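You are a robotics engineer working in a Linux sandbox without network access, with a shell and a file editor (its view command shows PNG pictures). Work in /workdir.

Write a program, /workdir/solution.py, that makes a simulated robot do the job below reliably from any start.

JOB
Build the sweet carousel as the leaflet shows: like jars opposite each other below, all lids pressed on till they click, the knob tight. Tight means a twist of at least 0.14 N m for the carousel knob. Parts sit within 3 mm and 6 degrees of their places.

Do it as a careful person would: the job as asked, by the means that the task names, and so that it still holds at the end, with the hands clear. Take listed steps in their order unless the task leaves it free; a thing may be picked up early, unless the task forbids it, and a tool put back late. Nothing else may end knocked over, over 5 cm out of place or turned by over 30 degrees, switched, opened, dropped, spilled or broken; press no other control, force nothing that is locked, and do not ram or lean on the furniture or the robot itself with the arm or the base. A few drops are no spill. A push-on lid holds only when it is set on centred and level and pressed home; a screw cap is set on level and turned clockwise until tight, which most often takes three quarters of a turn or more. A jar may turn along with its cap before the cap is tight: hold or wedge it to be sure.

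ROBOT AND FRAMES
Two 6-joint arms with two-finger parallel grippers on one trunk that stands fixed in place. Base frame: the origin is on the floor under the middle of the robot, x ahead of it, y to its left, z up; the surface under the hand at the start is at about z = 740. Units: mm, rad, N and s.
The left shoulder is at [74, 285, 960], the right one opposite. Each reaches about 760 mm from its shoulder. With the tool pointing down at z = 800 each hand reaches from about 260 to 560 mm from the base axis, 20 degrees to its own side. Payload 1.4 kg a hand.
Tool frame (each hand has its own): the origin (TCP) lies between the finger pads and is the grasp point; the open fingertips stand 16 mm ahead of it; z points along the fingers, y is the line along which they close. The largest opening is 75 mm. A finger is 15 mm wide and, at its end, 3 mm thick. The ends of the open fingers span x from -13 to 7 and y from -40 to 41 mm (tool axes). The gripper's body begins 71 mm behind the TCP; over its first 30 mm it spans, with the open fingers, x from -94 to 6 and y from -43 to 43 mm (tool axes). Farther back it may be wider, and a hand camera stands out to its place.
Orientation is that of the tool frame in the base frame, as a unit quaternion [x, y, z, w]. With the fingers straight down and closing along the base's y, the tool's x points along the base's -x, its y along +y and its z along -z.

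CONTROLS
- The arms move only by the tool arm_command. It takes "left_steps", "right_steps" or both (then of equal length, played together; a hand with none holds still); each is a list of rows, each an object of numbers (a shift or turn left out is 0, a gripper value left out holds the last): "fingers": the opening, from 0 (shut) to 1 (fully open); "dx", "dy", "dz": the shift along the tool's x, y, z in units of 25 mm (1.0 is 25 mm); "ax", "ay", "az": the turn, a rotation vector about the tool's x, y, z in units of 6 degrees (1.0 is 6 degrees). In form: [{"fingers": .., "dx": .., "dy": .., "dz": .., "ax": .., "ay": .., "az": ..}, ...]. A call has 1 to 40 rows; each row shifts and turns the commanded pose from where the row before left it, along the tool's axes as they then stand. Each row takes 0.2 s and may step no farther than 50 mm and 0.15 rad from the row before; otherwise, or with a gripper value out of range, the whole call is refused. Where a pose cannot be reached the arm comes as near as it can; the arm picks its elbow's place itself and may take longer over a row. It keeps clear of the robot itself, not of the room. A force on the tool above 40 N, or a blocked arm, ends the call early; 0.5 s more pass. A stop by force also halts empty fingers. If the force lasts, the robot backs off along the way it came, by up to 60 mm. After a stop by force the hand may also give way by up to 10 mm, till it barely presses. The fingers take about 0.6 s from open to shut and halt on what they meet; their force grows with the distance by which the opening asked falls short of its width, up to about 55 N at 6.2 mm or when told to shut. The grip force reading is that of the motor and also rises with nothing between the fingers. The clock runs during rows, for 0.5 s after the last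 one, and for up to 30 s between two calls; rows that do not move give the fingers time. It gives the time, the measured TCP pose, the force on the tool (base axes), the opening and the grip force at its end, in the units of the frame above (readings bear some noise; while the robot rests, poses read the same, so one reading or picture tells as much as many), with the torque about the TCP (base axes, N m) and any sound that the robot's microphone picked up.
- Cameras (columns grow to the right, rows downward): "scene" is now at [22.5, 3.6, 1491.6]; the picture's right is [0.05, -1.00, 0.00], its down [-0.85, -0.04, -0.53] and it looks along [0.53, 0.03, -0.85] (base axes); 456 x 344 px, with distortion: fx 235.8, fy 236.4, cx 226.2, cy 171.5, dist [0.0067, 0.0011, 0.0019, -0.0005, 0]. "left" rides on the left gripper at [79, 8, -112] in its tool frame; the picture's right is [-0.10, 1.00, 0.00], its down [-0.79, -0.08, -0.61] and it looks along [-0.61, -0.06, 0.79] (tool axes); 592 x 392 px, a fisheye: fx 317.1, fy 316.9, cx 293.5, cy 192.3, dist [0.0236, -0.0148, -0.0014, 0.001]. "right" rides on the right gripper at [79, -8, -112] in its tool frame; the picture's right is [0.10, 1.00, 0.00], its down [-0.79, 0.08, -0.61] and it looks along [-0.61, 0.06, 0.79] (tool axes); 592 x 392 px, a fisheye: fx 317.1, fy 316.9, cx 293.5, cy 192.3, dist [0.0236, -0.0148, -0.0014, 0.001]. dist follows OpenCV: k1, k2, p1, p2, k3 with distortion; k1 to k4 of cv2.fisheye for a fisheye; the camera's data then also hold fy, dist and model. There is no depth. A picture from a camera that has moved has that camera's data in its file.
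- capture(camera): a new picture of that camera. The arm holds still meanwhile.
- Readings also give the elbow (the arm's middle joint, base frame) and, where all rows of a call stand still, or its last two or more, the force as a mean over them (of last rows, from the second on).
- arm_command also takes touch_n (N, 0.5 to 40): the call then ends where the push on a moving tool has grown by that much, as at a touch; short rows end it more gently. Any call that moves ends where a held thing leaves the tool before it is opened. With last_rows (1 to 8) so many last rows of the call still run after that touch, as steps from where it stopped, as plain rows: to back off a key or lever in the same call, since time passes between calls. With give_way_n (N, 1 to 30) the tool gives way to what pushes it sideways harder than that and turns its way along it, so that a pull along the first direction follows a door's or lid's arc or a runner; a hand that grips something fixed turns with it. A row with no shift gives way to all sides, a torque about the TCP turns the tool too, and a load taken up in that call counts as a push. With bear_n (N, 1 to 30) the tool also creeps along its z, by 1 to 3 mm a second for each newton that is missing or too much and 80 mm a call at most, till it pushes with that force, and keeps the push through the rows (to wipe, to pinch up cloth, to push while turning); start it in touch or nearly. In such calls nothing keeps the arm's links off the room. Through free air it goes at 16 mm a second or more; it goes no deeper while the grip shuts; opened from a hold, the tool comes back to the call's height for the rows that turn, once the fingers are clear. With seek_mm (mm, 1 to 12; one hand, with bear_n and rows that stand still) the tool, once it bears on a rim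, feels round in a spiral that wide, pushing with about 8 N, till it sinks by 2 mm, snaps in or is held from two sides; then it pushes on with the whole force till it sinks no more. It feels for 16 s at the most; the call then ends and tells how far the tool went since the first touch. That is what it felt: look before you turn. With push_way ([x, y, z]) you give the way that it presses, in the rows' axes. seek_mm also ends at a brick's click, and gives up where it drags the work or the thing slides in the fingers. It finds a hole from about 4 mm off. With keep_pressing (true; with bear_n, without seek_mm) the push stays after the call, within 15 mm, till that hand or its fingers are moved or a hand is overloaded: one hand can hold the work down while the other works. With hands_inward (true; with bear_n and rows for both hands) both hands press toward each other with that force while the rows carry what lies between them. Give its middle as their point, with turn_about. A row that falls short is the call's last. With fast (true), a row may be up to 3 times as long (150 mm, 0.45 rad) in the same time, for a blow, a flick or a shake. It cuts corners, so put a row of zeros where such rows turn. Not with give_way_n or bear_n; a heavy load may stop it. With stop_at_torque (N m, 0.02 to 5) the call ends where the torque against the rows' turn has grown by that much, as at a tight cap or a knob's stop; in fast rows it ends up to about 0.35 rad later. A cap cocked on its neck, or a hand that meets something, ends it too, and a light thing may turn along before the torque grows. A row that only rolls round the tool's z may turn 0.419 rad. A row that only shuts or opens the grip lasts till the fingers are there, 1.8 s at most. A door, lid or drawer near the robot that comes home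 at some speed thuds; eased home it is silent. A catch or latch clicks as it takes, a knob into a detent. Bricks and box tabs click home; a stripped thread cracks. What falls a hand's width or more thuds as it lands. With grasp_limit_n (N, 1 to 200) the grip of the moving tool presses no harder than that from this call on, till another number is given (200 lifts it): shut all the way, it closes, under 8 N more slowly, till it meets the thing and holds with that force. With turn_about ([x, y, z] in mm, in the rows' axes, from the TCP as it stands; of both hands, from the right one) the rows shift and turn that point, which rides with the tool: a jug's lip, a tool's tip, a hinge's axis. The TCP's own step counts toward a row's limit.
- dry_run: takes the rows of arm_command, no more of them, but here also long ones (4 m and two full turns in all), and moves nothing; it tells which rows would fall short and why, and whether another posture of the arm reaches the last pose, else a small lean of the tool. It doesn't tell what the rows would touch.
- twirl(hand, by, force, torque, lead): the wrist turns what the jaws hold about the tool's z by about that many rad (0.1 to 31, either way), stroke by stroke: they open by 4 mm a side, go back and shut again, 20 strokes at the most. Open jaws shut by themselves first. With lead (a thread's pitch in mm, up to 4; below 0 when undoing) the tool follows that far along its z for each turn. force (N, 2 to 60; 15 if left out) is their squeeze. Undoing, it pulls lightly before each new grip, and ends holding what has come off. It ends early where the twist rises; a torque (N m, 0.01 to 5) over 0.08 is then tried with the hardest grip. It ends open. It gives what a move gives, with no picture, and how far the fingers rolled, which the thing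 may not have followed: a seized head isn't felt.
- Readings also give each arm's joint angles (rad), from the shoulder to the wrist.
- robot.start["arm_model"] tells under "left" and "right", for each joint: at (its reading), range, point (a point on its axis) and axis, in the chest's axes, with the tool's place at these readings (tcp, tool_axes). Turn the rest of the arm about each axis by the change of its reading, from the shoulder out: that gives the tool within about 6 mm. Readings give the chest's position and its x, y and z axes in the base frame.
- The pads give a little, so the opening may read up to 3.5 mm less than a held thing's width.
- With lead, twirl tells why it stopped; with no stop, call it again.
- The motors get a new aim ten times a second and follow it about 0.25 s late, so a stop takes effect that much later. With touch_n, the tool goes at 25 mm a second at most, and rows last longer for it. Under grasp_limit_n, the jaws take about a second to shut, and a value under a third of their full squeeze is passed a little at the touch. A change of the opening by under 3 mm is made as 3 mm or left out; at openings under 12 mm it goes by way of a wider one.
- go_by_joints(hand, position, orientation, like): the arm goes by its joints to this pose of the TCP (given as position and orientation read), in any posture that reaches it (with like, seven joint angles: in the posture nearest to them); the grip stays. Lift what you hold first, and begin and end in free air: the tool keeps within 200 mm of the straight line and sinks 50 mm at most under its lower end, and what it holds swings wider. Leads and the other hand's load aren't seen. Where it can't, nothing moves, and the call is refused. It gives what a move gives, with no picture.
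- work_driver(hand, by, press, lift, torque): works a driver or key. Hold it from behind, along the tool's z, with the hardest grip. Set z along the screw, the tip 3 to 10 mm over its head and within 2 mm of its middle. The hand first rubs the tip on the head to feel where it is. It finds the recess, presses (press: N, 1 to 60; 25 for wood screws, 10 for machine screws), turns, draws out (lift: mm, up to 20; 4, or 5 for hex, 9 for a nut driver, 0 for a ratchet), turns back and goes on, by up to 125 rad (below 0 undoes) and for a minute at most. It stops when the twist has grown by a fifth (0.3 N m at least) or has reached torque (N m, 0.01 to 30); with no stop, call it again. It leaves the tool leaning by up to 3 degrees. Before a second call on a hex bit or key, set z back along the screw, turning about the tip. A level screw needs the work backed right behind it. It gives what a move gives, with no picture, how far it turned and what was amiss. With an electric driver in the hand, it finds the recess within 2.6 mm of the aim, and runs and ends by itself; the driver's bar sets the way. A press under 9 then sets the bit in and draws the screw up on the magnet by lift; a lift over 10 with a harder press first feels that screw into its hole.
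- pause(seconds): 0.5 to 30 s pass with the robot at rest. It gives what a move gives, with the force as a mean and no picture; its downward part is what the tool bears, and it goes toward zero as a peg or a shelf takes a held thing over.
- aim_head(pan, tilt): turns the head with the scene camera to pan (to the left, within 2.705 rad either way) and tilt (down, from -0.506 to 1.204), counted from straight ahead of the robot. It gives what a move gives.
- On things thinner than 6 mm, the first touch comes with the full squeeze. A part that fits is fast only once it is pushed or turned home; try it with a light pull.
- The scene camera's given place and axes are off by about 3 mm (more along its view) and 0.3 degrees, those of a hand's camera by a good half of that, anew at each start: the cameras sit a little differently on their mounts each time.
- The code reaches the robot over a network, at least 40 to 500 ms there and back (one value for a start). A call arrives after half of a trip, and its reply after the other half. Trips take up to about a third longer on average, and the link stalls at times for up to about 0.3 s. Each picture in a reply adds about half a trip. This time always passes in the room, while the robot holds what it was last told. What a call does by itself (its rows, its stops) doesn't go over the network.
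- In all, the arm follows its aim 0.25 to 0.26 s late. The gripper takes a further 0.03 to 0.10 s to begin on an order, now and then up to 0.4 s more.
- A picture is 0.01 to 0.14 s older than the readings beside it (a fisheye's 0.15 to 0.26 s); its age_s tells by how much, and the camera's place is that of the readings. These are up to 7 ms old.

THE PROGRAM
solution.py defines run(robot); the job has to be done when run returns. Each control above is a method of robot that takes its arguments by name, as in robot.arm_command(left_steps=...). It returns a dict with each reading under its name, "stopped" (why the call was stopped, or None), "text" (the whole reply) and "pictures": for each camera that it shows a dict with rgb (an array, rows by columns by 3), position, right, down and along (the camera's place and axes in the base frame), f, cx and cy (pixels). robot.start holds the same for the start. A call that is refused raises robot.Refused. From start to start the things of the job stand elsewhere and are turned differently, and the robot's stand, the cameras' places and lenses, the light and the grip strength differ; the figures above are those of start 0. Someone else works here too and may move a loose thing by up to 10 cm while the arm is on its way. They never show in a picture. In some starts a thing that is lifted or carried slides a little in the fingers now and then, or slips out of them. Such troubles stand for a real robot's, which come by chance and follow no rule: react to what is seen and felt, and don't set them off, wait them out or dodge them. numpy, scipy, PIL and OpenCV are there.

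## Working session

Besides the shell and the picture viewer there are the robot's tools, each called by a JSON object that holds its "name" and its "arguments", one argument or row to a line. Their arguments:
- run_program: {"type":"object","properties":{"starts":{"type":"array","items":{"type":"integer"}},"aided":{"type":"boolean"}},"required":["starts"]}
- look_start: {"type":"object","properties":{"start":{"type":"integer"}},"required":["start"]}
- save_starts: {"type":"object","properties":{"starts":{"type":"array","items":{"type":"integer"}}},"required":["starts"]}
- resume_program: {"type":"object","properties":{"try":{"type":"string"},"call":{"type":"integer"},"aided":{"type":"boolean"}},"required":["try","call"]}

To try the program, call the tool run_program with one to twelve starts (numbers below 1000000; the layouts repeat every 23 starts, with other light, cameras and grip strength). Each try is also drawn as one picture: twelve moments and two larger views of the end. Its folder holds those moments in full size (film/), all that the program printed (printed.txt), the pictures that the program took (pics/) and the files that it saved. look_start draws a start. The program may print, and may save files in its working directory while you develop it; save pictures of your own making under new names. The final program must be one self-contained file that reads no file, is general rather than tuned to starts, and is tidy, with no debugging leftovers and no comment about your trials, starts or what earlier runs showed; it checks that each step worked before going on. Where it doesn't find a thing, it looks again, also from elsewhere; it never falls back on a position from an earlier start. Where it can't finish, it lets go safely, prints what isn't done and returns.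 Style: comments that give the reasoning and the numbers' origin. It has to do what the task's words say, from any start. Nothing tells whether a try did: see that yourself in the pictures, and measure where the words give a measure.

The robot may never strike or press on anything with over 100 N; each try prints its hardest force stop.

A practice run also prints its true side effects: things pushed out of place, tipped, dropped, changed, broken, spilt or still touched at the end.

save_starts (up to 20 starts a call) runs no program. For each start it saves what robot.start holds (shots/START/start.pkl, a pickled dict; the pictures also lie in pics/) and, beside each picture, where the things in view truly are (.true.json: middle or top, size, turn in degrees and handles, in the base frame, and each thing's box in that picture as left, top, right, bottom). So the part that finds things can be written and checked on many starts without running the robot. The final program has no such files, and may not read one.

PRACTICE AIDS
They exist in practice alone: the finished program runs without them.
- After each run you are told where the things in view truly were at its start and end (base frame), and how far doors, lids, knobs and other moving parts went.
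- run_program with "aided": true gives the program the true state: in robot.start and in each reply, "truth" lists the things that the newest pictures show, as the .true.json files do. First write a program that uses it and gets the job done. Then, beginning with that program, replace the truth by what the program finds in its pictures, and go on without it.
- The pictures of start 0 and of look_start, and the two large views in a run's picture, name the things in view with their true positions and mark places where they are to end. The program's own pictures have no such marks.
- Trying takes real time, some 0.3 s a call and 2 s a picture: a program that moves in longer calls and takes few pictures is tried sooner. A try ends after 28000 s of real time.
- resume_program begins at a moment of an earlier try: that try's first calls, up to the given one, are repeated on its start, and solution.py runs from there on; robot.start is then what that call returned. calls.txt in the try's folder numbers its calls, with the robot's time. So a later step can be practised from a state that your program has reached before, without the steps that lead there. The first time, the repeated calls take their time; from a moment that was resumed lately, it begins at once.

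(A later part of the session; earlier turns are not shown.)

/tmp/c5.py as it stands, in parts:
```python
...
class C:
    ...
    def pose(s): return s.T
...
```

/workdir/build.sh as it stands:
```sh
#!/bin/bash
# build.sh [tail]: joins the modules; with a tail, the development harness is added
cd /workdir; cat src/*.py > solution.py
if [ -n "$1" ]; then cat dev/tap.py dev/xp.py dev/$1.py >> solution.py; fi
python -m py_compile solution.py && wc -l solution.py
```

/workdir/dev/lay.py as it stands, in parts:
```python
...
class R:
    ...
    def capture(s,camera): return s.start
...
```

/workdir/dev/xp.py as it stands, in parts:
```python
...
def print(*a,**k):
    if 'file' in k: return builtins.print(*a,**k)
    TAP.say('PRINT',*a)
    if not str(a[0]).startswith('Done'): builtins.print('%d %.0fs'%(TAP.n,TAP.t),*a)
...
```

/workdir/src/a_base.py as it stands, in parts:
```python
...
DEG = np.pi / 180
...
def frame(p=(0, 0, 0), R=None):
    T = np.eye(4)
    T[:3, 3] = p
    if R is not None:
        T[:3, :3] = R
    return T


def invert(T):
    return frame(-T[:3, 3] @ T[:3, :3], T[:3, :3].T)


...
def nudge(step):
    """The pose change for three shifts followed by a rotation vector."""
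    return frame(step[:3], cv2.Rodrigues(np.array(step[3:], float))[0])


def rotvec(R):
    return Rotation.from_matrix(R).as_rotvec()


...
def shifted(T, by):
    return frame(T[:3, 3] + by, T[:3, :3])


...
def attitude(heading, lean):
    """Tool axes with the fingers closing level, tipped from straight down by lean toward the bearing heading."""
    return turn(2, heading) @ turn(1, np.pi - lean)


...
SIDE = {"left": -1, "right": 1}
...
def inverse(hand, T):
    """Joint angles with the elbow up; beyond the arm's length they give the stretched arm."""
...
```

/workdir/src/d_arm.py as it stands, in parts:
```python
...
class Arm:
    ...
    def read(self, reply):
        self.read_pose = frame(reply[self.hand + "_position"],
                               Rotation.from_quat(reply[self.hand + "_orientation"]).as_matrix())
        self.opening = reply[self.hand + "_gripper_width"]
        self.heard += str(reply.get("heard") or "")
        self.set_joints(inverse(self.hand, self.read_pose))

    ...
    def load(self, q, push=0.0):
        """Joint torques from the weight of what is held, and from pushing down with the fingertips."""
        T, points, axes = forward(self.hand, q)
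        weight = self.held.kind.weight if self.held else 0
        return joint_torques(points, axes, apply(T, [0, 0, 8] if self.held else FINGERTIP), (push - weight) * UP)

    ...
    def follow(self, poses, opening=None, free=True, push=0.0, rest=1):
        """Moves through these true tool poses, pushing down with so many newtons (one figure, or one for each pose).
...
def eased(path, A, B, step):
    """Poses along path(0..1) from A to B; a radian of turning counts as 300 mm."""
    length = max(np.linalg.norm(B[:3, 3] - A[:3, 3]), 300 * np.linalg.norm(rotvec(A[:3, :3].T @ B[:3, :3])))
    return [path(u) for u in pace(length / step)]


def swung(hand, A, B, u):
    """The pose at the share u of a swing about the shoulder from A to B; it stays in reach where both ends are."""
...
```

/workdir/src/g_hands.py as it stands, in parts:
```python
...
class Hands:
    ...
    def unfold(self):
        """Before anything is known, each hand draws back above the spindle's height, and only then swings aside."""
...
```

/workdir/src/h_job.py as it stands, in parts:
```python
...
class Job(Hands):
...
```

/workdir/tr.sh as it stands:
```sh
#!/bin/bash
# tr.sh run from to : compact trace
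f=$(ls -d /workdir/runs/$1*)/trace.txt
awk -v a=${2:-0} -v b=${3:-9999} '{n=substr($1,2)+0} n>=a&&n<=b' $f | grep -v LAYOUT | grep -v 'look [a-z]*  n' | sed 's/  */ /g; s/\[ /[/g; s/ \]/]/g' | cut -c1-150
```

```bash
cd /workdir; cat > dev/t12.py <<'E'
def main(robot):
    J=TAP.job=Job(robot); J.unfold(); arm=J.arms[0]; arm.errors[:]=0
    def dry(T):
        start=arm.aim; poses=[swung(arm.hand,start,shifted(T,[60,0,0])+0*T,u) for u in ()]+[frame([330,330,1000],attitude(0,0)),frame([*(T[:2,3]+[40,0]),1000],T[:3,:3]),shifted(T,[0,0,30]),T]; rows=[]
        for P in poses:
            s=invert(start)@P; start=P; rows.append(dict(zip(("dx","dy","dz","ax","ay","az"),np.r_[s[:3,3]/25,rotvec(s[:3,:3])/(6*DEG)].tolist())))
        try: t=robot.r.dry_run(**{arm.hand+'_steps':rows})['text']
        except robot.Refused as e: t='REF'+str(e)
        return 'OK' if 'every row' in t else 'r' if 'REF' in t else 'x' if 'no clear posture' in t else '?'
    builtins.print('tips',[(z,dry(frame([120,60,z],attitude(-1.2,0)))) for z in range(950,820,-10)])
    builtins.print('cam',[(z,dry(frame([200,100,z],attitude(0,0)))) for z in range(820,690,-10)])
    builtins.print('cam2',[(z,dry(frame([215,100,z],attitude(0,0)))) for z in range(820,690,-10)])
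    builtins.print('front',[(x,dry(frame([x,100,780],attitude(0,0)))) for x in range(215,150,-5)])
    builtins.print('front45',[(x,dry(frame([x,0,770],attitude(-.5,.6)))) for x in range(330,220,-8)])
    # side views of the plate's left end
    for T in (frame([150,620,1000],attitude(-1.3,.2)),frame([330,480,960],attitude(-1.6,.3))):
        arm.follow(eased(lambda u: swung(arm.hand,arm.pose(),T,u),arm.pose(),T,30)); robot.capture(camera='left')
    robot.capture(camera='scene')
E
./build.sh t12
```

```text
2165 solution.py
```

{"name": "run_program", "arguments": {
  "starts": [2],
  "aided": true
}}

```text
start 2: the program ran to its end; ended at 46 s after 71 calls; force stops 0; side effects: none; picture: runs/029_start2/film.png
truly, at the start (base frame, mm): carousel foot middle [398.0, 98.0, 850.0], turned -91.0 degrees; nylon washer middle [515.0, 207.0, 744.0], turned 112.0 degrees; large carousel tier middle [390.0, 435.0, 755.0], turned -87.0 degrees; lemon drop jar middle [507.0, -40.0, 774.0], turned -126.0 degrees; grape drop jar middle [448.0, -137.0, 774.0], turned -86.0 degrees; lemon drop jar middle [333.0, -33.0, 774.0], turned 157.0 degrees; grape drop jar middle [469.0, -364.0, 774.0], turned -11.0 degrees; small carousel tier middle [275.0, 268.0, 770.0], turned -90.0 degrees; mint drop jar middle [300.0, -362.0, 768.0], turned 17.0 degrees; mint drop jar middle [353.0, -131.0, 768.0], turned -177.0 degrees; mint drop jar middle [424.0, -250.0, 768.0], turned 121.0 degrees; spindle sleeve middle [426.0, 240.0, 777.0], turned -176.0 degrees; large jar lid middle [271.0, 92.0, 747.0], turned -35.0 degrees; large jar lid middle [251.0, -234.0, 747.0], turned -151.0 degrees; large jar lid middle [506.0, -275.0, 747.0], turned 57.0 degrees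; large jar lid middle [332.0, -236.0, 747.0], turned -129.0 degrees
truly, at the end (base frame, mm): carousel foot middle [398.0, 98.0, 850.0], turned -91.0 degrees; nylon washer middle [515.0, 207.0, 744.0], turned 112.0 degrees; large carousel tier middle [390.0, 435.0, 755.0], turned -87.0 degrees; lemon drop jar middle [507.0, -40.0, 774.0], turned -126.0 degrees; grape drop jar middle [448.0, -137.0, 774.0], turned -86.0 degrees; lemon drop jar middle [333.0, -33.0, 774.0], turned 157.0 degrees; grape drop jar middle [469.0, -364.0, 774.0], turned -11.0 degrees; small carousel tier middle [275.0, 268.0, 770.0], turned -90.0 degrees; mint drop jar middle [300.0, -362.0, 768.0], turned 17.0 degrees; mint drop jar middle [353.0, -131.0, 768.0], turned -177.0 degrees; mint drop jar middle [424.0, -250.0, 768.0], turned 121.0 degrees; spindle sleeve middle [426.0, 240.0, 777.0], turned -176.0 degrees; large jar lid middle [271.0, 92.0, 747.0], turned -35.0 degrees; large jar lid middle [251.0, -234.0, 747.0], turned -151.0 degrees; large jar lid middle [506.0, -275.0, 747.0], turned 57.0 degrees; large jar lid middle [332.0, -236.0, 747.0], turned -129.0 degrees
 (770, 'OK'), (760, 'OK'), (750, 'x'), (740, 'x'), (730, 'x'), (720, 'x'), (710, 'x'), (700, 'x')]
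cam2 [(820, 'OK'), (810, 'OK'), (800, 'OK'), (790, 'OK'), (780, 'OK'), (770, 'OK'), (760, 'OK'), (750, 'x'), (740, 'x'), (730, 'x'), (720, 'x'), (710, 'x'), (700, 'x')]
front [(215, 'OK'), (210, 'OK'), (205, 'OK'), (200, 'OK'), (195, 'OK'), (190, 'OK'), (185, 'OK'), (180, 'OK'), (175, 'OK'), (170, 'x'), (165, 'x'), (160, 'x'), (155, 'x')]
front45 [(330, 'OK'), (322, 'OK'), (314, 'OK'), (306, 'OK'), (298, 'x'), (290, 'x'), (282, 'x'), (274, 'x'), (266, 'x'), (258, 'x'), (250, 'x'), (242, 'x'), (234, 'x'), (226, 'x')]
Traceback (most recent call last):
  File "solution.py", line 774, in anchor
    self.read(self.robot.go_by_joints(hand=self.hand, position=self.aim[:3, 3].tolist(),
              ~~~~~~~~~~~~~~~~~~~~~~~^^^^^^^^^^^^^^^^^^^^^^^^^^^^^^^^^^^^^^^^^^^^^^^^^^^
  File "solution.py", line 2048, in f
    r=getattr(s.r,name)(**k); s.n+=1; s.LOG.append((name,k,r)); s.t=r.get('time',s.t)
Refused: it found no way there; nothing moved

During handling of the above exception, another exception occurred:

Traceback (most recent call last):
  File "solution.py", line 2086, in run
    try: main(TAP)
         ~~~~^^^^^
  File "solution.py", line 2164, in main
    arm.follow(eased(lambda u: swung(arm.hand,arm.pose(),T,u),arm.pose(),T,30)); robot.capture(camera='left')
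    ~~~~~~~~~~^^^^^^^^^^^^^^^^^^^^^^^^^^^^^^^^^^^^^^^^^^^^^^^^^^^^^^^^^^^^^^^^^
  File "solution.py", line 2128, in follow
    r=_follow(a,poses,opening,free,push,rest); c=sys._getframe(1).f_code.co_name
  File "solution.py", line 794, in follow
    self.anchor()
    ~~~~~~~~~~~^^
  File "solution.py", line 778, in anchor
    self.stop("can't reach that far")
    ~~~~~~~~~^^^^^^^^^^^^^^^^^^^^^^^^
  File "solution.py", line 769, in stop
    raise Trouble(f"the {self.hand} arm {why}")
<run_path>.Trouble: the left arm can't reach that far
```

```bash
cd /workdir; head -c 900 runs/029_start2/printed.txt; echo; cat runs/029_start2/trace.txt | cut -c1-400 | head; ls runs/029_start2/pics
```

```text
tips [(950, 'OK'), (940, 'OK'), (930, 'OK'), (920, 'OK'), (910, 'OK'), (900, 'OK'), (890, 'OK'), (880, 'OK'), (870, 'x'), (860, 'x'), (850, 'x'), (840, 'x'), (830, 'x')]
cam [(820, 'OK'), (810, 'OK'), (800, 'OK'), (790, 'OK'), (780, 'OK'), (770, 'OK'), (760, 'OK'), (750, 'x'), (740, 'x'), (730, 'x'), (720, 'x'), (710, 'x'), (700, 'x')]
cam2 [(820, 'OK'), (810, 'OK'), (800, 'OK'), (790, 'OK'), (780, 'OK'), (770, 'OK'), (760, 'OK'), (750, 'x'), (740, 'x'), (730, 'x'), (720, 'x'), (710, 'x'), (700, 'x')]
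front [(215, 'OK'), (210, 'OK'), (205, 'OK'), (200, 'OK'), (195, 'OK'), (190, 'OK'), (185, 'OK'), (180, 'OK'), (175, 'OK'), (170, 'x'), (165, 'x'), (160, 'x'), (155, 'x')]
front45 [(330, 'OK'), (322, 'OK'), (314, 'OK'), (306, 'OK'), (298, 'x'), (290, 'x'), (282, 'x'), (274, 'x'), (266, 'x'), (258, 'x'), (250, 'x'), (242, 'x'), (234, 'x'), (226, 'x')]
Traceback (most recent call last):
[3 44s]   TEXT left hand out of reach, approached as far as the arm can: row 32 (row 32: joint 4, 6 at its end (1 is at the shoulder); short by 3.0 mm and 0.052 rad)
Traceback (most recent call last):
  File "solution.py", line 774, in anchor
    self.read(self.robot.go_by_joints(hand=self.hand, position=self.aim[:3, 3].tolist(),
              ~~~~~~~~~~~~~~~~~~~~~~~^^^^^^^^^^^^^^^^^^^^^^^^^^^^^^^^^^^^^^^^^^^^^^^^^^^
  File "solution.py", line 2048, in f
000_left.json
000_left.png
000_right.json
000_right.png
000_scene.json
000_scene.png
```

```bash
cd /workdir; ./tr.sh 028_start4 225 240; echo; ./tr.sh 028_start4 435 475; echo; ./tr.sh 028_start7 245 258
```

```text
[227 517s] in [1.1 -0.1 -1.6]
[227 517s] lower [0.1 0.2 -1.7] hd 31 q3 1.40
[230 521s] fitted wl2 [-1.1 -0.3 -1.1] tilt 0.0 share 1.00 err[2.1 2.9 -0.2] t0
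[230 521s] turn_tier lt0[495 35 784] 173
[230 521s] reach right gj1[452 82 786] 50 -1
[235 536s] PRINT Trying again, as the hand stopped 7 mm short of the grape jar.
[235 536s] turn_tier lt0[495 36 784] 173
[235 536s] reach right gj1[452 82 786] 50 -1
[237 540s] look right ff0:0.5/0 n 11
[240 551s] push 0 [-4.4 -1.7 -2.3] [-1.4 -0.3 0.5]
[240 551s] spin lt0 -191

[436 1107s] in [0.7 0.5 -0.4]
[436 1107s] lower [0. 0.2 -0.5] hd -0 q3 1.58
[439 1110s] fitted mj2 [-0.6 0.1 0.7] tilt 0.7 share 1.00 err[0.3 2.3 0.5] t1
[439 1110s] bring left mj1[462 -207 740] 44 seat[505 88 891]
[439 1110s] reach left mj1[462 -207 740] 44 -52
[448 1138s] PRINT Trying again, as the hand stopped 12 mm short of the mint jar.
[448 1138s] bring left mj1[462 -207 740] 50 seat[505 88 891]
[448 1138s] reach left mj1[462 -207 740] 50 -52
[450 1141s] look left lt0:0.6/0 n 7
[455 1149s] PRINT Trying again, as the hand stopped 11 mm short of the mint jar.
[455 1149s] turn_tier st0[496 36 888] -102
[455 1149s] reach left mj2[446 18 890] 50 -8
[460 1166s] push 0 [0.6 0.3 -4.5] [-3.1 0.1 -0.9]
[460 1166s] spin st0 257
[463 1170s] spin st0 -0
[463 1170s] fitted mj2 [-0.5 0.1 0.2] tilt 0.4 share 0.98 err[0.6 3. -0.4] t1
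[463 1170s] bring right mj1[462 -206 740] 38 seat[453 4 891]
[463 1170s] reach right mj1[462 -206 740] 38 13
[466 1186s] look right st0:0.5/0 wl3:0.5/0 n 15
[473 1199s] look right mj1:1.0/0 kk0:0.5/0 n 7
[473 1199s] inspect [-2.6 -1. 36.4] sd 0.45 tilt 0.1 err[1. 1.8 0.4] t0 err[2.1 3. 0.] t1
[475 1201s] look right mj1:1.0/0 n 8
[475 1201s] inspect [-2.1 -0.2 15.4] sd 0.37 tilt 0.1 err[1.5 1.6 0.4] t0 err[2. 3.2 0.1] t1

[248 547s] TEXT right hand out of reach, approached as far as the arm can: row 15 (row 15: the arm would meet the robot's body; short by 11.0 mm and 0
[251 549s] TEXT right hand out of reach, approached as far as the arm can: row 1 (row 1: the arm would meet the robot's body; short by 6.0 mm and 0.0 
[254 552s] PRINT Trying again, as the hand stopped 18 mm short of the white lid.
[254 552s] bring right wl2[248 -170 740] 38 seat[485 105 847]
[254 552s] reach right wl2[248 -170 740] 38 76
[258 558s] look right kk0:0.8/3*11 ss0:0.5/0 n 8
```

```bash
cd /workdir; cat > /tmp/q.py <<'E'
import pickle,glob,sys
exec(''.join(open(f).read() for f in sorted(glob.glob('/workdir/src/*.py'))))
np.set_printoptions(suppress=True,precision=1,linewidth=200)
L=pickle.load(open(glob.glob(f'/workdir/runs/{sys.argv[1]}')[0]+'/log.pkl','rb'))
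a,b=int(sys.argv[2]),int(sys.argv[3])
aim={h:frame(L[0][2][h+'_position'],Rotation.from_quat(L[0][2][h+'_orientation']).as_matrix()) for h in SIDE}
for i,(n,k,r) in enumerate(L):
    if n=='arm_command':
        h='left' if 'left_steps' in k else 'right'
        for row in k[h+'_steps']: aim[h]=aim[h]@nudge(np.r_[[row.get(c,0)*25 for c in('dx','dy','dz')],[row.get(c,0)*6*DEG for c in('ax','ay','az')]])
        T=frame(r[h+'_position'],Rotation.from_quat(r[h+'_orientation']).as_matrix())
        if r['stopped']: aim[h]=T
        if a<=i<=b: print(i,h[0],len(k[h+'_steps']),T[:3,3],'aim-',aim[h][:3,3]-T[:3,3],'dq',(inverse(h,aim[h])-inverse(h,T))*1000,'q',inverse(h,T)/DEG,'F',np.array(r[h+'_force']),'w',r[h+'_gripper_width'])
    elif n=='go_by_joints':
        aim[k['hand']]=frame(k['position'],Rotation.from_quat(k['orientation']).as_matrix())
        if a<=i<=b: print(i,n)
    elif a<=i<=b: print(i,n,k)
E
python /tmp/q.py 028_start4 229 240; echo; python /tmp/q.py 028_start4 440 455; grep TEXT runs/028_start7/trace.txt | cut -c1-250
```

```text
229 r 6 [512.8 -59.4 913.2] aim- [-0.2 -1.6  5.2] dq [-3.5 -9.6 -4.7 12.5 -3.3 -3.6] q [ 21.2  31.5  87.   24.6  61.8 -28.8] F [ 2.9  0.8 -0.1] w 57.7
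230 capture {'camera': 'right'}
231 r 28 [443.9  76.5 880.3] aim- [ 3.5  4.4 -4.5] dq [ -1.5  30.1 -35.9   9.9  -3.9   1.8] q [ 52.8  40.7  80.8  24.5 127.5  44.8] F [-2.  -2.2 -0.2] w 74.9
232 capture {'camera': 'right'}
233 r 7 [447.2  87.5 838.5] aim- [-3.9 -0.3 -9.3] dq [  5.8  11.3  15.1 -14.6   1.9   3.9] q [ 53.2  46.2  81.3  18.2 127.7  45.3] F [ 0.  -0.5  0.5] w 74.9
234 r 2 [447.2  87.5 838.4] aim- [-3.9 -0.3 -9.2] dq [  5.8  11.2  15.  -14.3   1.9   3.9] q [ 53.2  46.2  81.3  18.2 127.7  45.3] F [ 0.6 -0.3  0.5] w 74.9
235 r 6 [406.5  93.9 889.3] aim- [-2.2 -1.7  7. ] dq [  4.4 -24.9  19.7  -5.6   9.4   1.4] q [ 57.7  38.3  82.5  27.4 129.9  50.3] F [ 2.   2.2 -0.6] w 74.9
236 r 8 [443.6  77.1 874.8] aim- [ 1.6  2.1 -3.7] dq [ -1.3  12.4  -5.9 -10.   -4.8  -2.3] q [ 52.9  41.9  79.5  25.8 127.6  45.2] F [-1.7 -2.4 -0.6] w 74.9
237 capture {'camera': 'right'}
238 r 7 [440.7  81.5 831.9] aim- [-2.6 -0.8 -9. ] dq [  4.5  12.7  14.3 -18.6   5.6   1.9] q [ 53.4  45.7  83.3  18.  127.5  45.3] F [ 0.2 -0.3  1.3] w 74.9
239 r 2 [440.2  81.9 828.9] aim- [-2.1 -1.2 -6. ] dq [ 3.2  9.9  4.5 -2.7  4.5 -2.3] q [ 53.4  45.9  83.9  17.1 127.6  45.5] F [-0.4 -1.6  0.3] w 53.4
240 r 26 [525.  -27.  832.1] aim- [ 2.6  0.6 -5.8] dq [ -1.5  20.4 -11.8  -6.9  -5.1 -11.5] q [ 21.   47.6  80.4  20.2  48.9 -42.1] F [-1.4 -0.3  0.5] w 53.0

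440 r 30 [ 155.5 -519.3 1010.4] aim- [-1.1  1.8  1.4] dq [-1.5 -5.2  0.3  7.2  0.4  3.8] q [-66.    2.3  95.2  82.1  91.3   2.2] F [ 1.1 -2.1  0.9] w 60.1
441 l 40 [378.6 -98.5 863.8] aim- [ 5.7 -7.4 -2.7] dq [  2.3  37.3 -50.2  15.1   6.8   4.5] q [50.8 31.3 99.4  7.3 88.8  2. ] F [-2.8  4.6  0.1] w 67.9
442 l 4 [ 408.2 -136.8  853.5] aim- [ 3.1 -4.3 -8.1] dq [  1.5  37.6 -37.    9.1   3.6   1.8] q [51.  41.7 84.7 11.1 89.1  2.2] F [-2.6  2.2  0.9] w 67.9
443 capture {'camera': 'left'}
444 l 7 [ 460.5 -196.   819.9] aim- [ 3.1 -3.4 -8.5] dq [ -1.2  53.1 -75.1  30.   -5.3  -7.1] q [50.6 65.7 47.4 24.9 88.7  2.3] F [-1.8  4.2  0.3] w 67.9
445 capture {'camera': 'left'}
446 l 7 [ 459.  -194.2  768.4] aim- [ 3.3 -3.1 -5.3] dq [ -0.6  33.7 -44.4   5.7   0.8  -1.8] q [50.5 71.  47.9 20.7 88.4  1.8] F [-3.7  4.   1.1] w 67.9
447 l 2 [ 459.1 -194.2  768.5] aim- [ 3.2 -3.1 -5.4] dq [ -0.7  35.5 -48.4   9.6  -0.1  -1.6] q [50.5 70.9 48.1 20.5 88.4  1.8] F [-3.4  3.9  1.3] w 67.9
448 l 6 [ 430.4 -156.   801.7] aim- [ 2.6 -5.1  9.5] dq [  0.5  -6.3 -18.1   4.2  -6.2  -2.7] q [50.3 55.  71.1 14.7 88.4  1.6] F [ 2.2 -0.7 -1.5] w 67.9
449 l 5 [ 406.5 -125.2  842.5] aim- [ 2.5 -4.2  6.6] dq [  2.7  -2.5 -15.1   1.4   4.9   3.6] q [50.1 38.6 96.1 -2.3 88.1  1.7] F [ 1.2 -2.1 -0.9] w 67.9
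450 capture {'camera': 'left'}
451 l 7 [ 462.1 -197.9  820.8] aim- [-0.6 -5.6 -6.9] dq [  8.1  38.4 -53.   24.4   8.9   7.2] q [50.6 60.7 60.3 11.  88.7  1.9] F [-3.1  3.4  0.9] w 67.9
452 capture {'camera': 'left'}
453 l 7 [ 455.9 -193.5  767.9] aim- [ 0.3 -5.3 -5.8] dq [  6.   31.7 -39.2   6.8   6.9   9.6] q [50.8 65.3 62.9  5.4 88.8  1.8] F [-1.3  3.2  0.7] w 67.9
454 l 2 [ 455.9 -193.6  767.9] aim- [ 0.3 -5.2 -5.8] dq [  5.9  31.3 -38.5   6.5   6.8   9.5] q [50.8 65.4 62.9  5.5 88.8  1.8] F [-1.3  2.3  0.5] w 67.9
455 l 6 [ 428.6 -156.4  811.9] aim- [ 3.3 -5.3  7.9] dq [  2.9   0.1 -25.2   8.9   5.9   2.3] q [50.5 49.9 82.4  1.4 88.5  1.8] F [ 1.  -3.9 -1.3] w 67.9
[204 431s]   TEXT heard: snap
[241 523s]   TEXT heard: snap
[248 547s]   TEXT right hand out of reach, approached as far as the arm can: row 15 (row 15: the arm would meet the robot's body; short by 11.0 mm and 0.0 rad)
[251 549s]   TEXT right hand out of reach, approached as far as the arm can: row 1 (row 1: the arm would meet the robot's body; short by 6.0 mm and 0.0 rad)
[287 618s]   TEXT heard: snap
[305 671s]   TEXT heard: snap
[529 1236s]   TEXT heard: snap
[590 1372s]   TEXT heard: snap
[608 1425s]   TEXT heard: snap
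```

```bash
cd /workdir; python /tmp/q.py 028_start4 0 900 | awk '$2=="l"' | sed 's/  */ /g; s/\[ /[/g; s/ \]/]/g' | sed 's/ q \[.*//' | head -90; grep TEXT runs/028_start4/trace.txt | cut -c1-200
```

```text
1 l 23 [130. 529.3 1007.9] aim- [0.8 1.1 0.6] dq [-0.3 1.7 -4.6 -0.7 -4.4 -5.1]
4 l 26 [288.4 112.1 925.3] aim- [1.2 -2. -1.5] dq [6.1 8.1 -3.6 -5.1 8. 8.6]
6 l 8 [337.9 124.2 924.3] aim- [0.9 -0. 1.2] dq [-5.2 -7.2 5.6 -9.4 -8.7 -5.5]
8 l 29 [136.1 522. 1005.] aim- [1. 0.6 1.5] dq [1.1 10.2 -15.2 12.1 -3.3 -1.1]
14 l 40 [581.8 142.1 1013.8] aim- [1.3 -5.1 -2.8] dq [11.1 15.1 -15.2 4.6 10.6 8.5]
15 l 13 [595.1 57.7 840.7] aim- [-0.7 -2.8 -4.6] dq [7.1 9.7 2.7 -13.3 9.1 5.4]
17 l 5 [623. 35.9 826.5] aim- [-0.6 -1.8 -3.3] dq [3.1 11.1 -13.1 11.2 0.7 2.2]
19 l 8 [621.4 38.7 780.3] aim- [-0.7 -0.3 -7.6] dq [-1.2 17.2 -2.9 -9.6 -7.1 2.8]
20 l 2 [621.8 39.5 779.7] aim- [-1.1 -1.1 -7.] dq [0.9 15.6 -2.6 -8.4 -5.7 -0.7]
21 l 8 [605.6 50. 832.4] aim- [7.8 -3.5 21.1] dq [-0.7 -26.3 -7.9 -17.2 -5. -3.6]
22 l 25 [473.5 302.6 806.8] aim- [6.6 -0.1 4.] dq [-0.1 5.8 2.9 -46. -1.1 0.4]
24 l 4 [472.3 301.8 782.8] aim- [8.2 -0.4 5.9] dq [-1. 1.8 -8.2 -27.5 -6.4 -3.9]
25 l 4 [476.9 302.8 777.5] aim- [11. 0. 6.4] dq [-1.2 8.8 -11.8 -42.3 -5.2 -5.1]
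26 l 2 [481.5 302.9 781.3] aim- [6.4 -0.1 2.6] dq [0. 8.5 -11.3 -18.2 -2. -3.6]
27 l 6 [439.3 303.3 830.1] aim- [-2.6 -0.6 -0.4] dq [2.1 -6.8 7.2 3.8 0.8 -2.6]
28 l 18 [276.5 147.8 843.1] aim- [-3.4 -1.3 -2.3] dq [8.5 5.7 3.4 1. -2.8 -4.9]
30 l 12 [292.6 116.7 773.6] aim- [3.2 -2.9 1.5] dq [6.6 1.3 -9.8 -1.7 6.4 5.7]
32 l 5 [292.3 115.5 750.] aim- [2.8 -1.7 0.3] dq [2.7 3.6 -8.8 -0.7 4.2 4.]
33 l 2 [294.8 114.6 750.7] aim- [0.3 -0.8 -0.4] dq [2.2 3.8 -2.3 -2.5 -0.1 -1.]
34 l 6 [287.6 129.1 791.9] aim- [-0.7 -0.6 -0.2] dq [0.1 2.1 -0.7 0.9 -6. -2.9]
35 l 19 [493.8 37.5 1004.7] aim- [0.7 -2.3 -2.3] dq [5.6 11. -8.5 2.2 7.8 2.9]
37 l 5 [494.7 40.1 978.9] aim- [1. -0.9 -4.9] dq [1.7 10.7 2.7 -8.9 3.9 1.8]
40 l 4 [495.5 41.4 996.5] aim- [1.2 -0.6 9.8] dq [-0.2 -12.8 -8.8 -0.1 -0.1 0.8]
41 l 4 [494.5 40.8 980.4] aim- [1.1 -0.5 2.3] dq [-0.4 -8.1 12.4 -21.7 -0.5 0.5]
42 l 4 [495.4 41. 964.9] aim- [0.3 -0.5 -7.1] dq [0.3 12.3 7.4 -12. -0.6 1.]
43 l 4 [495.6 40.8 957.9] aim- [1.4 -1.2 -13.] dq [0.5 24.6 13.1 -27.6 -0. 0.7]
44 l 13 [493. 41.7 948.] aim- [-5.5 3.1 -2.8] dq [0.1 -7.6 9.4 20.1 -0.1 -0.5]
45 l 13 [492.3 40.2 866.] aim- [-2.8 -0. -8.2] dq [4.8 14.3 4.5 -2.5 6.1 0.7]
46 l 2 [491.2 40.6 864.5] aim- [-1.7 -0.4 -6.7] dq [4.3 14.9 -3.5 4.9 5.7 0.4]
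47 l 6 [452.8 66.3 907.4] aim- [-1.2 0.3 2.4] dq [-0.5 -6.5 -5.7 17.3 -3.7 -1.3]
49 l 11 [403.6 37.6 880.6] aim- [-0.7 -3. -2.1] dq [10.9 14.3 -13.2 9. 13.9 10.8]
51 l 22 [349.1 427.5 836.6] aim- [-0.9 -0.5 1.6] dq [-1.1 -11.4 11.5 -10.9 -3. -1.3]
53 l 6 [380.6 443.4 784.8] aim- [4.2 0.5 -1.3] dq [3.3 24.9 -5.2 -34.7 0.3 3.9]
55 l 5 [383.6 441.8 758.8] aim- [3.2 -1.7 0.1] dq [10.8 12.5 -1. -24.1 8.3 8.6]
56 l 2 [383.7 441.7 757.9] aim- [3.1 -1.6 1.] dq [8.3 8.4 0.7 -23.4 3.4 6.4]
57 l 6 [373.8 435.3 801.] aim- [9.5 2.6 12.5] dq [3.3 -14.4 1.1 -46.7 -0.2 4.]
58 l 32 [496.5 37.9 1012.7] aim- [8.5 -7.4 17.9] dq [5.6 -0.5 -27.4 -34.1 5.4 2.8]
61 l 5 [496.8 38.3 991.3] aim- [8.4 -6.8 13.5] dq [0.8 -2.9 -4.5 -58.1 -6.9 0.9]
64 l 4 [497. 40.6 1006.5] aim- [6.5 -5.4 33.2] dq [3.9 -33.6 -25.5 -32.9 4.1 3.5]
65 l 4 [496.1 39.9 992.8] aim- [6.5 -7.5 23.7] dq [7.1 -24.1 -3.8 -57.8 3.5 4.2]
66 l 4 [492.3 39.6 1010.7] aim- [7.6 -8.3 30.3] dq [6.1 -19.8 -35.2 -31.8 0.4 4.6]
67 l 4 [494.2 39. 991.1] aim- [8.1 -8.8 13.2] dq [6.8 0.4 -8.4 -56.4 1.4 4.]
68 l 4 [494.7 38.8 975.8] aim- [7.6 -8.6 11.7] dq [7.4 0.6 -4.5 -57.7 1.8 2.1]
69 l 4 [495.7 36.8 971.] aim- [8.1 -7.5 3.5] dq [4.6 11.5 9.7 -76. 0. -1.5]
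70 l 13 [494.4 40.8 960.8] aim- [2.1 -2.8 13.7] dq [1.6 -18.2 -9. -6.5 -3.3 -0.3]
71 l 22 [493.3 37.3 809.5] aim- [7.3 -7. 4.1] dq [3.4 17.1 -7.4 -57.1 -3.2 1.]
72 l 2 [497.7 35. 813.] aim- [2.9 -4.7 0.6] dq [5.6 12.6 -8.2 -22.7 2.8 3.7]
73 l 6 [458.5 60.3 854.2] aim- [-1.2 1. 3.] dq [0.7 -13.7 1.3 15. 3.2 -2.1]
75 l 31 [143.7 519.9 1008.1] aim- [-1.2 0.1 0.1] dq [-6.1 4.3 -3.6 5.4 -2.4 -4.3]
94 l 36 [336.8 -91.3 849.9] aim- [-0.5 -2.1 -2.] dq [5.3 13.1 -16. 11.4 5.7 1.6]
96 l 6 [374. -146.6 833.3] aim- [0.3 -1.4 -4.4] dq [4. 16.6 -14.5 4.9 10.4 2.4]
98 l 8 [376. -145.7 785.3] aim- [0.6 0.8 -7.8] dq [-0.1 15.9 3.7 -17.2 5.7 1.8]
99 l 2 [377.4 -146.5 784.7] aim- [-0.8 1.6 -7.2] dq [0.5 14.3 0.2 -4. 3.1 -0.6]
100 l 8 [369.6 -128.4 839.1] aim- [3.9 -6. 16.7] dq [2.9 -24.3 -11.1 -4.5 6.8 -1.]
101 l 17 [436.4 65.9 865.3] aim- [9.2 -3.7 7.9] dq [-2.8 -1.2 -15.5 -20.4 1.6 -1.1]
103 l 4 [433.5 67.5 843.4] aim- [6.1 -2.3 1.5] dq [0. 4.6 -0.4 -30.7 7.4 -0.6]
105 l 4 [433.6 66.2 828.6] aim- [4.6 -3.7 0.] dq [3. 11.1 -8.9 -18.3 3.2 -3.]
106 l 2 [435.5 65. 829.4] aim- [2.7 -2.5 -0.8] dq [1.7 10.5 -9.4 -6.9 -0. -2.2]
107 l 6 [399.3 90.4 877.5] aim- [-1.5 2. 0.5] dq [0.2 -8.3 7. 2.9 5.9 0.9]
109 l 16 [403.2 301.6 846.3] aim- [-0. 0.6 2.9] dq [-2.7 -13.5 6.3 -4. -0.7 5.8]
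111 l 6 [478.1 304.4 823.4] aim- [2.7 0.3 -0.4] dq [0.1 9.5 -12.3 3.1 3. 4.9]
113 l 7 [479.3 303.4 779.] aim- [-1.7 -1.5 -4.1] dq [4.1 9.8 9.1 -18.2 3. 6.2]
114 l 2 [479. 303.5 778.] aim- [-1.4 -1.6 -3.1] dq [5.4 7.7 0.8 -1.5 5.6 6.4]
115 l 8 [466.2 305.2 839.3] aim- [8.7 -1.1 14.] dq [4.6 -27. -0.2 -26.7 4.3 3.1]
116 l 18 [518. 99.1 865.4] aim- [8.5 -6.9 8.8] dq [9. -4.4 -4.7 -41.6 8.4 8.4]
118 l 4 [517. 97.2 842.8] aim- [5.1 -4. 4.4] dq [6.2 -5.2 8.6 -41.3 9.3 7.4]
120 l 4 [514.9 97.7 862.7] aim- [10.6 -3.6 20.3] dq [-0.6 -23.9 -20.8 -12. 1.2 2.5]
121 l 4 [517.7 97.7 846.1] aim- [6.8 -0.7 2.6] dq [-6.3 5.1 -4.2 -27.5 -9.9 -6.1]
122 l 4 [519.2 99.7 864.6] aim- [8.6 -2.8 19.5] dq [-3.3 -26.5 -14.6 -10.6 -9. -4.5]
123 l 4 [517.8 102. 844.2] aim- [7. -4.3 3.9] dq [1.7 4.5 -6. -32.3 -4.7 0.3]
124 l 4 [515.8 97.9 864.8] aim- [10.1 -5.7 19.8] dq [2.4 -21.4 -21.1 -15.2 -2.9 2.5]
125 l 4 [517.8 98.3 843.9] aim- [6.3 -5. 4.3] dq [3. 1.4 -1.2 -36.4 -5.1 1.8]
126 l 4 [520.1 96.4 830.2] aim- [3.6 -3.9 2.1] dq [1.9 1.1 4.5 -32.1 -8.4 0.3]
127 l 2 [523.3 98.5 831.3] aim- [0.4 -6. 1.] dq [7.8 0.8 4.4 -21.7 -9. -0.2]
128 l 6 [491.5 126.4 878.5] aim- [-2.6 1.2 4.2] dq [-2.1 -17.9 8.7 7. -5.2 -4.3]
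130 l 32 [143.2 520.6 1011.6] aim- [-1.7 -0.4 2.] dq [-5.5 -9. 0.1 2.1 1.7 1.8]
200 l 32 [449. 84.1 900.9] aim- [1.7 -1.9 -1.] dq [1.9 13.9 -17.9 8. 1.2 4.9]
202 l 5 [451. 85.6 901.9] aim- [2.2 -0.1 -1.5] dq [-0.6 16.5 -21. 13.1 5. 4.5]
203 l 8 [449.7 87.5 873.] aim- [-10.9 7.5 -22.5] dq [-1.6 47. 6.9 26.2 5.2 1.7]
204 l 6 [447.4 88.9 869.4] aim- [-43.4 26. -58.1] dq [-2.1 110.6 51.2 81.5 10.9 4.2]
205 l 5 [450.6 85.8 874.2] aim- [1.2 2.2 -2.8] dq [-3.1 15.4 -15.5 14.6 7.4 1.2]
206 l 6 [412.1 108.5 920.3] aim- [-1.9 2.3 2.] dq [-1.1 -11.2 6.4 5.7 4.5 2.]
208 l 28 [141. 519.9 1009.7] aim- [-0.5 -2.5 0.9] dq [0.5 -12.8 9.3 -0.6 -0.6 2.3]
245 l 30 [462.8 93.8 901.5] aim- [0.6 -3. -2.3] dq [4.9 11.9 -9.7 0.9 0.5 6.1]
247 l 5 [463.3 93.4 902.3] aim- [0.4 -2.2 -0.4] dq [5.9 4.9 -6. 0.4 7.2 7.5]
248 l 8 [461. 95. 873.4] aim- [-14. 5.4 -24.5] dq [2.2 46.5 14. 24.1 -1. 8.4]
249 l 6 [459. 98. 868.5] aim- [-47.3 21.3 -59.] dq [5.6 109. 54.8 82.3 0. 0.8]
250 l 5 [462.4 94.7 873.5] aim- [-1.4 -2.6 -2.5] dq [4.6 9.6 -6.5 5.1 -5.4 -1.3]
251 l 6 [422.1 115.7 918.7] aim- [-1.8 1.3 1.9] dq [-1.6 -8.9 4.1 5.6 -1.3 1.4]
253 l 28 [142.3 518.3 1007.6] aim- [-1.3 -2.4 1.2] dq [-4.7 -8.4 4.7 5.4 -4.6 -1.8]
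[176 403s]   TEXT heard: snap
[204 467s]   TEXT heard: snap
[215 493s]   TEXT right hand out of reach, approached as far as the arm can: row 4 (row 4: the arm would meet the robot's body; short by 4.0 mm and 0.0 rad)
[249 577s]   TEXT heard: snap
[280 644s]   TEXT heard: snap
[585 1407s]   TEXT heard: snap
[610 1462s]   TEXT heard: snap
[639 1526s]   TEXT heard: snapTraceback (most recent call last):
  File "/tmp/q.py", line 13, in <module>
    if a<=i<=b: print(i,h[0],len(k[h+'_steps']),T[:3,3],'aim-',aim[h][:3,3]-T[:3,3],'dq',(inverse(h,aim[h])-inverse(h,T))*1000,'q',inverse(h,T)/DEG,'F',np.array(r[h+'_force']),'w',r[h+'_gripper_width'])
                ~~~~~^^^^^^^^^^^^^^^^^^^^^^^^^^^^^^^^^^^^^^^^^^^^^^^^^^^^^^^^^^^^^^^^^^^^^^^^^^^^^^^^^^^^^^^^^^^^^^^^^^^^^^^^^^^^^^^^^^^^^^^^^^^^^^^^^^^^^^^^^^^^^^^^^^^^^^^^^^^^^^^^^^^^^^^^^^^^^^^^^^^^^
BrokenPipeError: [Errno 32] Broken pipe
```

```bash
cd /workdir; python /tmp/q.py 028_start4 254 460 | awk '$2=="l"' | sed 's/  */ /g; s/\[ /[/g; s/ \]/]/g' | sed 's/ F \[.*//' | awk 'NR<=16 || $3>20' | cut -c1-140 | head -50; echo; python /tmp/q.py 028_start4 205 232 | grep -v capture | sed 's/  */ /g; s/\[ /[/g; s/ \]/]/g' | sed 's/ q \[.*//'
```

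```text
285 l 28 [402.4 206.2 848.2] aim- [-1.7 -1.1 -2.2] dq [4.3 3.3 9. -12.5 0.8 2.8] q [14.5 2.7 146.3 -15.7 88.8 1.8]
287 l 7 [481.8 185.7 829.4] aim- [2.6 -1.9 -0.7] dq [3.8 11.1 -14.4 4.9 4.4 5.3] q [14.6 21.2 128.2 -16.2 89.2 2.]
289 l 6 [482.7 187.3 792.] aim- [-0.4 1.1 -3.7] dq [-1.6 11.1 0.9 -7.8 2.4 2.9] q [14.4 28.2 130.1 -25.4 89.2 2.1]
290 l 2 [483.1 188.4 791.9] aim- [-0.8 0. -3.6] dq [0.5 10.5 1.4 -7.8 0.6 1.4] q [14.3 28.2 130.1 -25.4 89.3 2.2]
291 l 7 [467.8 192.7 842.9] aim- [2.8 1.1 7.8] dq [-5.9 -18.8 1.3 -4.3 -4.2 1.] q [14.3 16.3 131.1 -14.1 89.5 2.3]
292 l 18 [492.1 40.3 1044.1] aim- [2.4 -2. 3.6] dq [2.3 5.7 -16.1 0.3 4.5 1.5] q [30.3 19.1 77.9 35.5 88.5 1.9]
295 l 5 [491.8 41.1 1021.8] aim- [2. -1.5 10.1] dq [2.3 -18.7 7. -26. 5.6 1.] q [30.3 18.6 83.7 30.3 88.5 2.]
298 l 4 [492.3 42.3 1007.4] aim- [1.9 -1.8 8.5] dq [3.1 -15.6 6.7 -24.5 6. 0.3] q [30.2 18.3 87.6 26.4 88.6 2.]
299 l 4 [491.6 41.5 993.1] aim- [3.4 -3.2 -2.1] dq [3.3 12.2 -2.6 -18.5 3.9 0.2] q [30.3 18.5 90.6 23.2 88.8 2.]
300 l 19 [491. 40.5 866.4] aim- [2.1 -2.1 -4.1] dq [2.2 15.9 -1.6 -20. 1.9 -0.3] q [30.5 27.3 108.8 -4.1 89. 2.1]
301 l 2 [491. 40.5 866.3] aim- [2.1 -2.1 -4.] dq [2.1 15.8 -2.1 -19.2 1.1 -2.1] q [30.5 27.3 108.9 -4.1 89. 2.2]
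302 l 6 [453.2 66.2 910.8] aim- [-1.4 1.6 3.3] dq [-1.1 -12.8 2.1 10.2 1.6 0.7] q [30.1 13.7 116.5 1.8 88.9 2.1]
304 l 16 [328.6 290.7 844.1] aim- [-3.2 0.8 -2.6] dq [-3.3 -0.7 10. -2.1 -0.2 3.] q [1.5 -11.9 152.8 4. 89.9 2.2]
306 l 5 [326.6 288.9 817.] aim- [0.4 -1.1 -1.9] dq [5.1 10.1 3.1 -14. 2.7 4.1] q [1.5 -5.8 156.1 -4.7 89.3 2.3]
308 l 6 [327.8 287.8 780.2] aim- [-1.2 -0.5 -2.1] dq [5.3 8.4 8.1 -17.6 6.8 5.] q [1.9 5.3 159.2 -19.1 89.5 2.3]
309 l 2 [328.1 287.6 780.4] aim- [-1.5 -0.3 -2.3] dq [4.4 8.9 7.1 -14.5 6.1 4.2] q [2. 5.3 159.3 -19.3 89.6 2.4]
311 l 22 [493.6 40.2 1034.3] aim- [5.2 -5.5 8.8] dq [6.4 2.7 -24. -16.1 8.6 6.8] q [30.3 31.9 55.4 57.1 88.5 1.6]
337 l 23 [490. 41.3 1014.2] aim- [2.5 -2.9 3.9] dq [3.8 -2. -4.5 -13.4 4.2 1.3] q [30.4 30. 62.8 52.1 88.6 1.8]
353 l 34 [482.1 26.8 1006.1] aim- [0.2 -0.8 8.1] dq [2.7 -6.2 -15.9 9.3 7.8 7.7] q [46.5 38. 59. 61.2 146.2 64.2]
357 l 28 [496.5 46.2 983.6] aim- [1.1 1.2 -4.1] dq [-5.2 26.4 -29. 30.7 -10.2 -12.5] q [16.3 39.5 62.2 56.8 32.7 -58.9]
358 l 25 [493.3 36.2 981.3] aim- [0.8 -1.2 -1.5] dq [2.4 12.6 -13.1 6.9 8. 3.1] q [44.6 38.2 64.3 54.6 145.4 61.6]
360 l 28 [496.4 46.2 981.6] aim- [1.8 1. -1.9] dq [-5.8 25.8 -34.5 30.2 -11.7 -4.7] q [16.3 39.4 62.8 56.3 32.9 -59.4]
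361 l 25 [492.7 36.9 979.8] aim- [1.9 -1.8 -0.] dq [3.2 17.1 -23.6 11.3 13.4 6.6] q [44.6 37.8 65.2 53.9 145.2 61.3]
363 l 28 [496.4 46.7 980.2] aim- [2.7 0.4 -0.6] dq [-5.5 21.6 -30. 19.2 -13.3 -4.5] q [16.3 39.6 62.5 56.7 33. -59.3]
364 l 25 [493.8 36.9 980.9] aim- [1.6 -2.2 -0.7] dq [2. 22.5 -35.1 24.7 5.2 8.5] q [44.7 37.6 65.8 52.9 145.8 61.3]
366 l 28 [496.6 45.9 981.2] aim- [2.7 1.1 -1.7] dq [-4.8 27.2 -40.3 33.6 -5.7 -11.5] q [16.2 39.5 62.9 56. 32.6 -58.9]
367 l 25 [494.2 36.9 980.8] aim- [1.4 -2.4 -1.] dq [5. 19.2 -23.5 11.6 14.1 6.] q [44.5 37.9 64.9 53.8 145.2 61.5]
369 l 28 [496.5 45. 982.] aim- [3.2 1.8 -3.3] dq [-5. 30.7 -43.5 38.3 0. -15.7] q [16.3 39.3 63.2 55.5 32.3 -58.7]
370 l 25 [494.4 37. 980.5] aim- [1.4 -2.9 -1.] dq [5.4 17.7 -21. 8.9 13.5 10.6] q [44.5 38. 64.9 53.7 145.4 61.2]
372 l 28 [496.9 45.3 981.1] aim- [2.9 1.4 -3.] dq [-4.8 26.8 -35.9 29.5 -2.8 -12.2] q [16.3 39.5 63. 55.7 32.5 -58.8]
373 l 25 [493.8 36.6 980.4] aim- [2.1 -2.9 -1.2] dq [4.1 25.8 -35. 20.5 12.4 10.] q [44.6 37.5 65.9 52.8 145.5 61.3]
376 l 28 [496.7 46.1 980.9] aim- [2.9 0.5 -3.6] dq [-2.7 27.6 -35.3 26.9 -1.8 -12.3] q [16.2 39.5 62.9 56. 32.4 -58.9]
377 l 25 [492.9 36.3 979.7] aim- [3.1 -2.7 -1.3] dq [1.7 23.3 -30.3 11.3 9.5 8.2] q [44.7 37.8 65.6 53.3 145.7 61.4]
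379 l 28 [496.7 46.4 980.2] aim- [4. 0.3 -3.3] dq [-3.4 30.4 -39.9 25. -2.7 -6.7] q [16.2 39.4 63.2 55.8 32.5 -59.2]
380 l 25 [494.5 36.9 979.8] aim- [2.1 -3.4 -1.9] dq [5. 22.1 -24.7 8.6 13.4 11.4] q [44.5 37.9 65.3 53.3 145.4 61.2]
382 l 28 [496.8 45.5 980.2] aim- [3.9 1.1 -4.1] dq [-3.9 20.8 -20.8 6.9 1.8 -0.4] q [16.2 40. 62.3 56.6 32.2 -59.5]
383 l 25 [494.8 37.5 978.8] aim- [1.7 -4.3 -1.6] dq [4.9 27.6 -39.7 24.3 6. 13.7] q [44.6 37.6 66.4 52.2 145.9 61.2]
385 l 28 [496.8 44.5 979.7] aim- [3.7 1.9 -3.7] dq [-6. 24.7 -29.1 20. -1.7 -9.9] q [16.4 39.9 62.6 56.1 32.4 -58.9]
386 l 25 [495.7 36. 977.6] aim- [0.7 -3.3 -0.9] dq [6.8 25. -36.3 29.8 13.8 24.6] q [44.5 37.9 66. 52. 145.3 60.6]
388 l 28 [496.8 44.1 979.] aim- [3. 2.4 -3.3] dq [-6.5 19.4 -21.6 14.7 -0.5 2.1] q [16.4 40.2 62.2 56.6 32.4 -59.5]
389 l 25 [494. 35.5 979.1] aim- [1.8 -2.8 -2.5] dq [4. 22.8 -25.5 12.7 11.2 13.4] q [44.7 38. 65.3 53.2 145.6 61.6]
391 l 28 [496.7 45.9 979.5] aim- [3.2 0.7 -4.7] dq [-3.4 16.3 -8.7 -6. -0.1 11.9] q [16.2 40.3 61.7 57.4 32.3 -60.1]
392 l 25 [495.6 36. 977.3] aim- [0.4 -3.1 -1.6] dq [7.5 25.4 -33.5 27.5 16.3 18.3] q [44.4 37.8 66.1 52.1 145.3 61.2]
395 l 28 [496.7 44.7 977.9] aim- [2.3 1.7 -4.] dq [-5.7 22.9 -24.4 19.2 -4. -0.] q [16.4 39.9 62.7 56.1 32.6 -59.4]
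396 l 25 [493.9 36.5 976.8] aim- [1.5 -3.5 -1.6] dq [5.4 23.7 -30.3 16.6 10.9 10.3] q [44.6 37.9 66. 52.8 145.7 61.7]
398 l 28 [496.7 45.6 977.4] aim- [3. 0.9 -3.8] dq [-4.7 19.9 -17.9 6.1 -4.3 6.1] q [16.3 40.1 62.5 56.6 32.6 -59.8]
399 l 25 [493.5 36.2 976.9] aim- [2.1 -3.4 -2.1] dq [5.3 26.1 -30.9 15.6 14.8 13.7] q [44.6 37.8 66.2 52.6 145.4 61.4]
401 l 28 [496.3 46.1 978.4] aim- [3.7 0.4 -5.6] dq [-3.7 36.1 -41.3 29.1 -4.4 -12.] q [16.3 39.2 63.9 55.1 32.6 -58.7]
402 l 25 [493.4 37.6 975.5] aim- [2.5 -4.8 -1.3] dq [6.3 27.4 -35.8 14.1 12.7 10.5] q [44.6 37.7 66.5 52.5 145.6 61.6]
404 l 28 [496.8 45.3 976.9] aim- [3.9 0.9 -4.3] dq [-4.5 24.5 -25.4 11.5 -2.1 -3.2] q [16.3 39.9 63. 55.9 32.5 -59.3]

205 l 5 [450.6 85.8 874.2] aim- [1.2 2.2 -2.8] dq [-3.1 15.4 -15.5 14.6 7.4 1.2]
206 l 6 [412.1 108.5 920.3] aim- [-1.9 2.3 2.] dq [-1.1 -11.2 6.4 5.7 4.5 2.]
208 l 28 [141. 519.9 1009.7] aim- [-0.5 -2.5 0.9] dq [0.5 -12.8 9.3 -0.6 -0.6 2.3]
209 r 17 [274.2 -301.6 843.5] aim- [-0.1 -0.7 0.3] dq [4.6 2.3 0.1 1.8 10.3 2.6]
211 r 5 [274.2 -299.9 783.2] aim- [-0.4 -1.8 -1.4] dq [2.5 13.7 2.2 -10.6 13.2 0.8]
213 r 5 [273.5 -301.6 756.9] aim- [0.3 -1.2 -0.8] dq [-2. 9.1 -2.7 -3.3 5.3 -1.1]
214 r 2 [273. -302.3 756.3] aim- [0.8 -0.5 -0.2] dq [-0.5 5.7 -4.8 1.7 4.3 0.3]
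215 r 6 [271.2 -292.1 791.6] aim- [-1.1 4.1 11.3] dq [29.1 -50.4 -24.7 97.1 11.1 33.1]
216 go_by_joints
217 r 37 [532.4 -16.9 909.6] aim- [-0.8 0.6 -8.8] dq [0.1 21.5 -8.2 6. -5.1 -1.4]
219 r 5 [534. -19. 884.2] aim- [-0.4 -2.9 -8.6] dq [-7.2 13.5 7.4 -6.6 -9.8 -4.3]
221 r 4 [532.8 -20.7 901.] aim- [3.2 -1.6 12.8] dq [-7.5 -18. -10.7 8.1 -9.7 -6.5]
222 r 4 [534.7 -21.8 885.4] aim- [-0.9 -1.6 -10.1] dq [-4.6 18.4 4.2 -5.5 -10. -5.3]
223 r 4 [533.6 -22.4 902.3] aim- [1.8 1.4 12.1] dq [-0.6 -16.6 -10.6 5.8 -5. 1.5]
224 r 4 [531.2 -20.1 882.4] aim- [-0.3 1.4 -8.7] dq [3.4 23. -11. 3.5 2.9 1.3]
225 r 4 [531.8 -19.6 902.] aim- [2.2 2.5 12.7] dq [4. -20.8 -4.2 -4.7 6.3 4.1]
226 r 4 [532.8 -19.1 881.9] aim- [-1.2 1. -8.3] dq [3.2 15.6 1.5 -5.6 3.2 4.]
227 r 4 [532.6 -17.4 865.9] aim- [-2.5 0.8 -7.8] dq [2.6 14.4 1. -0.1 -2. 0.3]
228 r 2 [532.6 -17.5 866.1] aim- [-2.5 0.9 -8.] dq [3.3 13.2 4.5 -4.2 -0.6 -2.]
229 r 6 [512.8 -59.4 913.2] aim- [-0.2 -1.6 5.2] dq [-3.5 -9.6 -4.7 12.5 -3.3 -3.6]
231 r 28 [443.9 76.5 880.3] aim- [3.5 4.4 -4.5] dq [-1.5 30.1 -35.9 9.9 -3.9 1.8]
```

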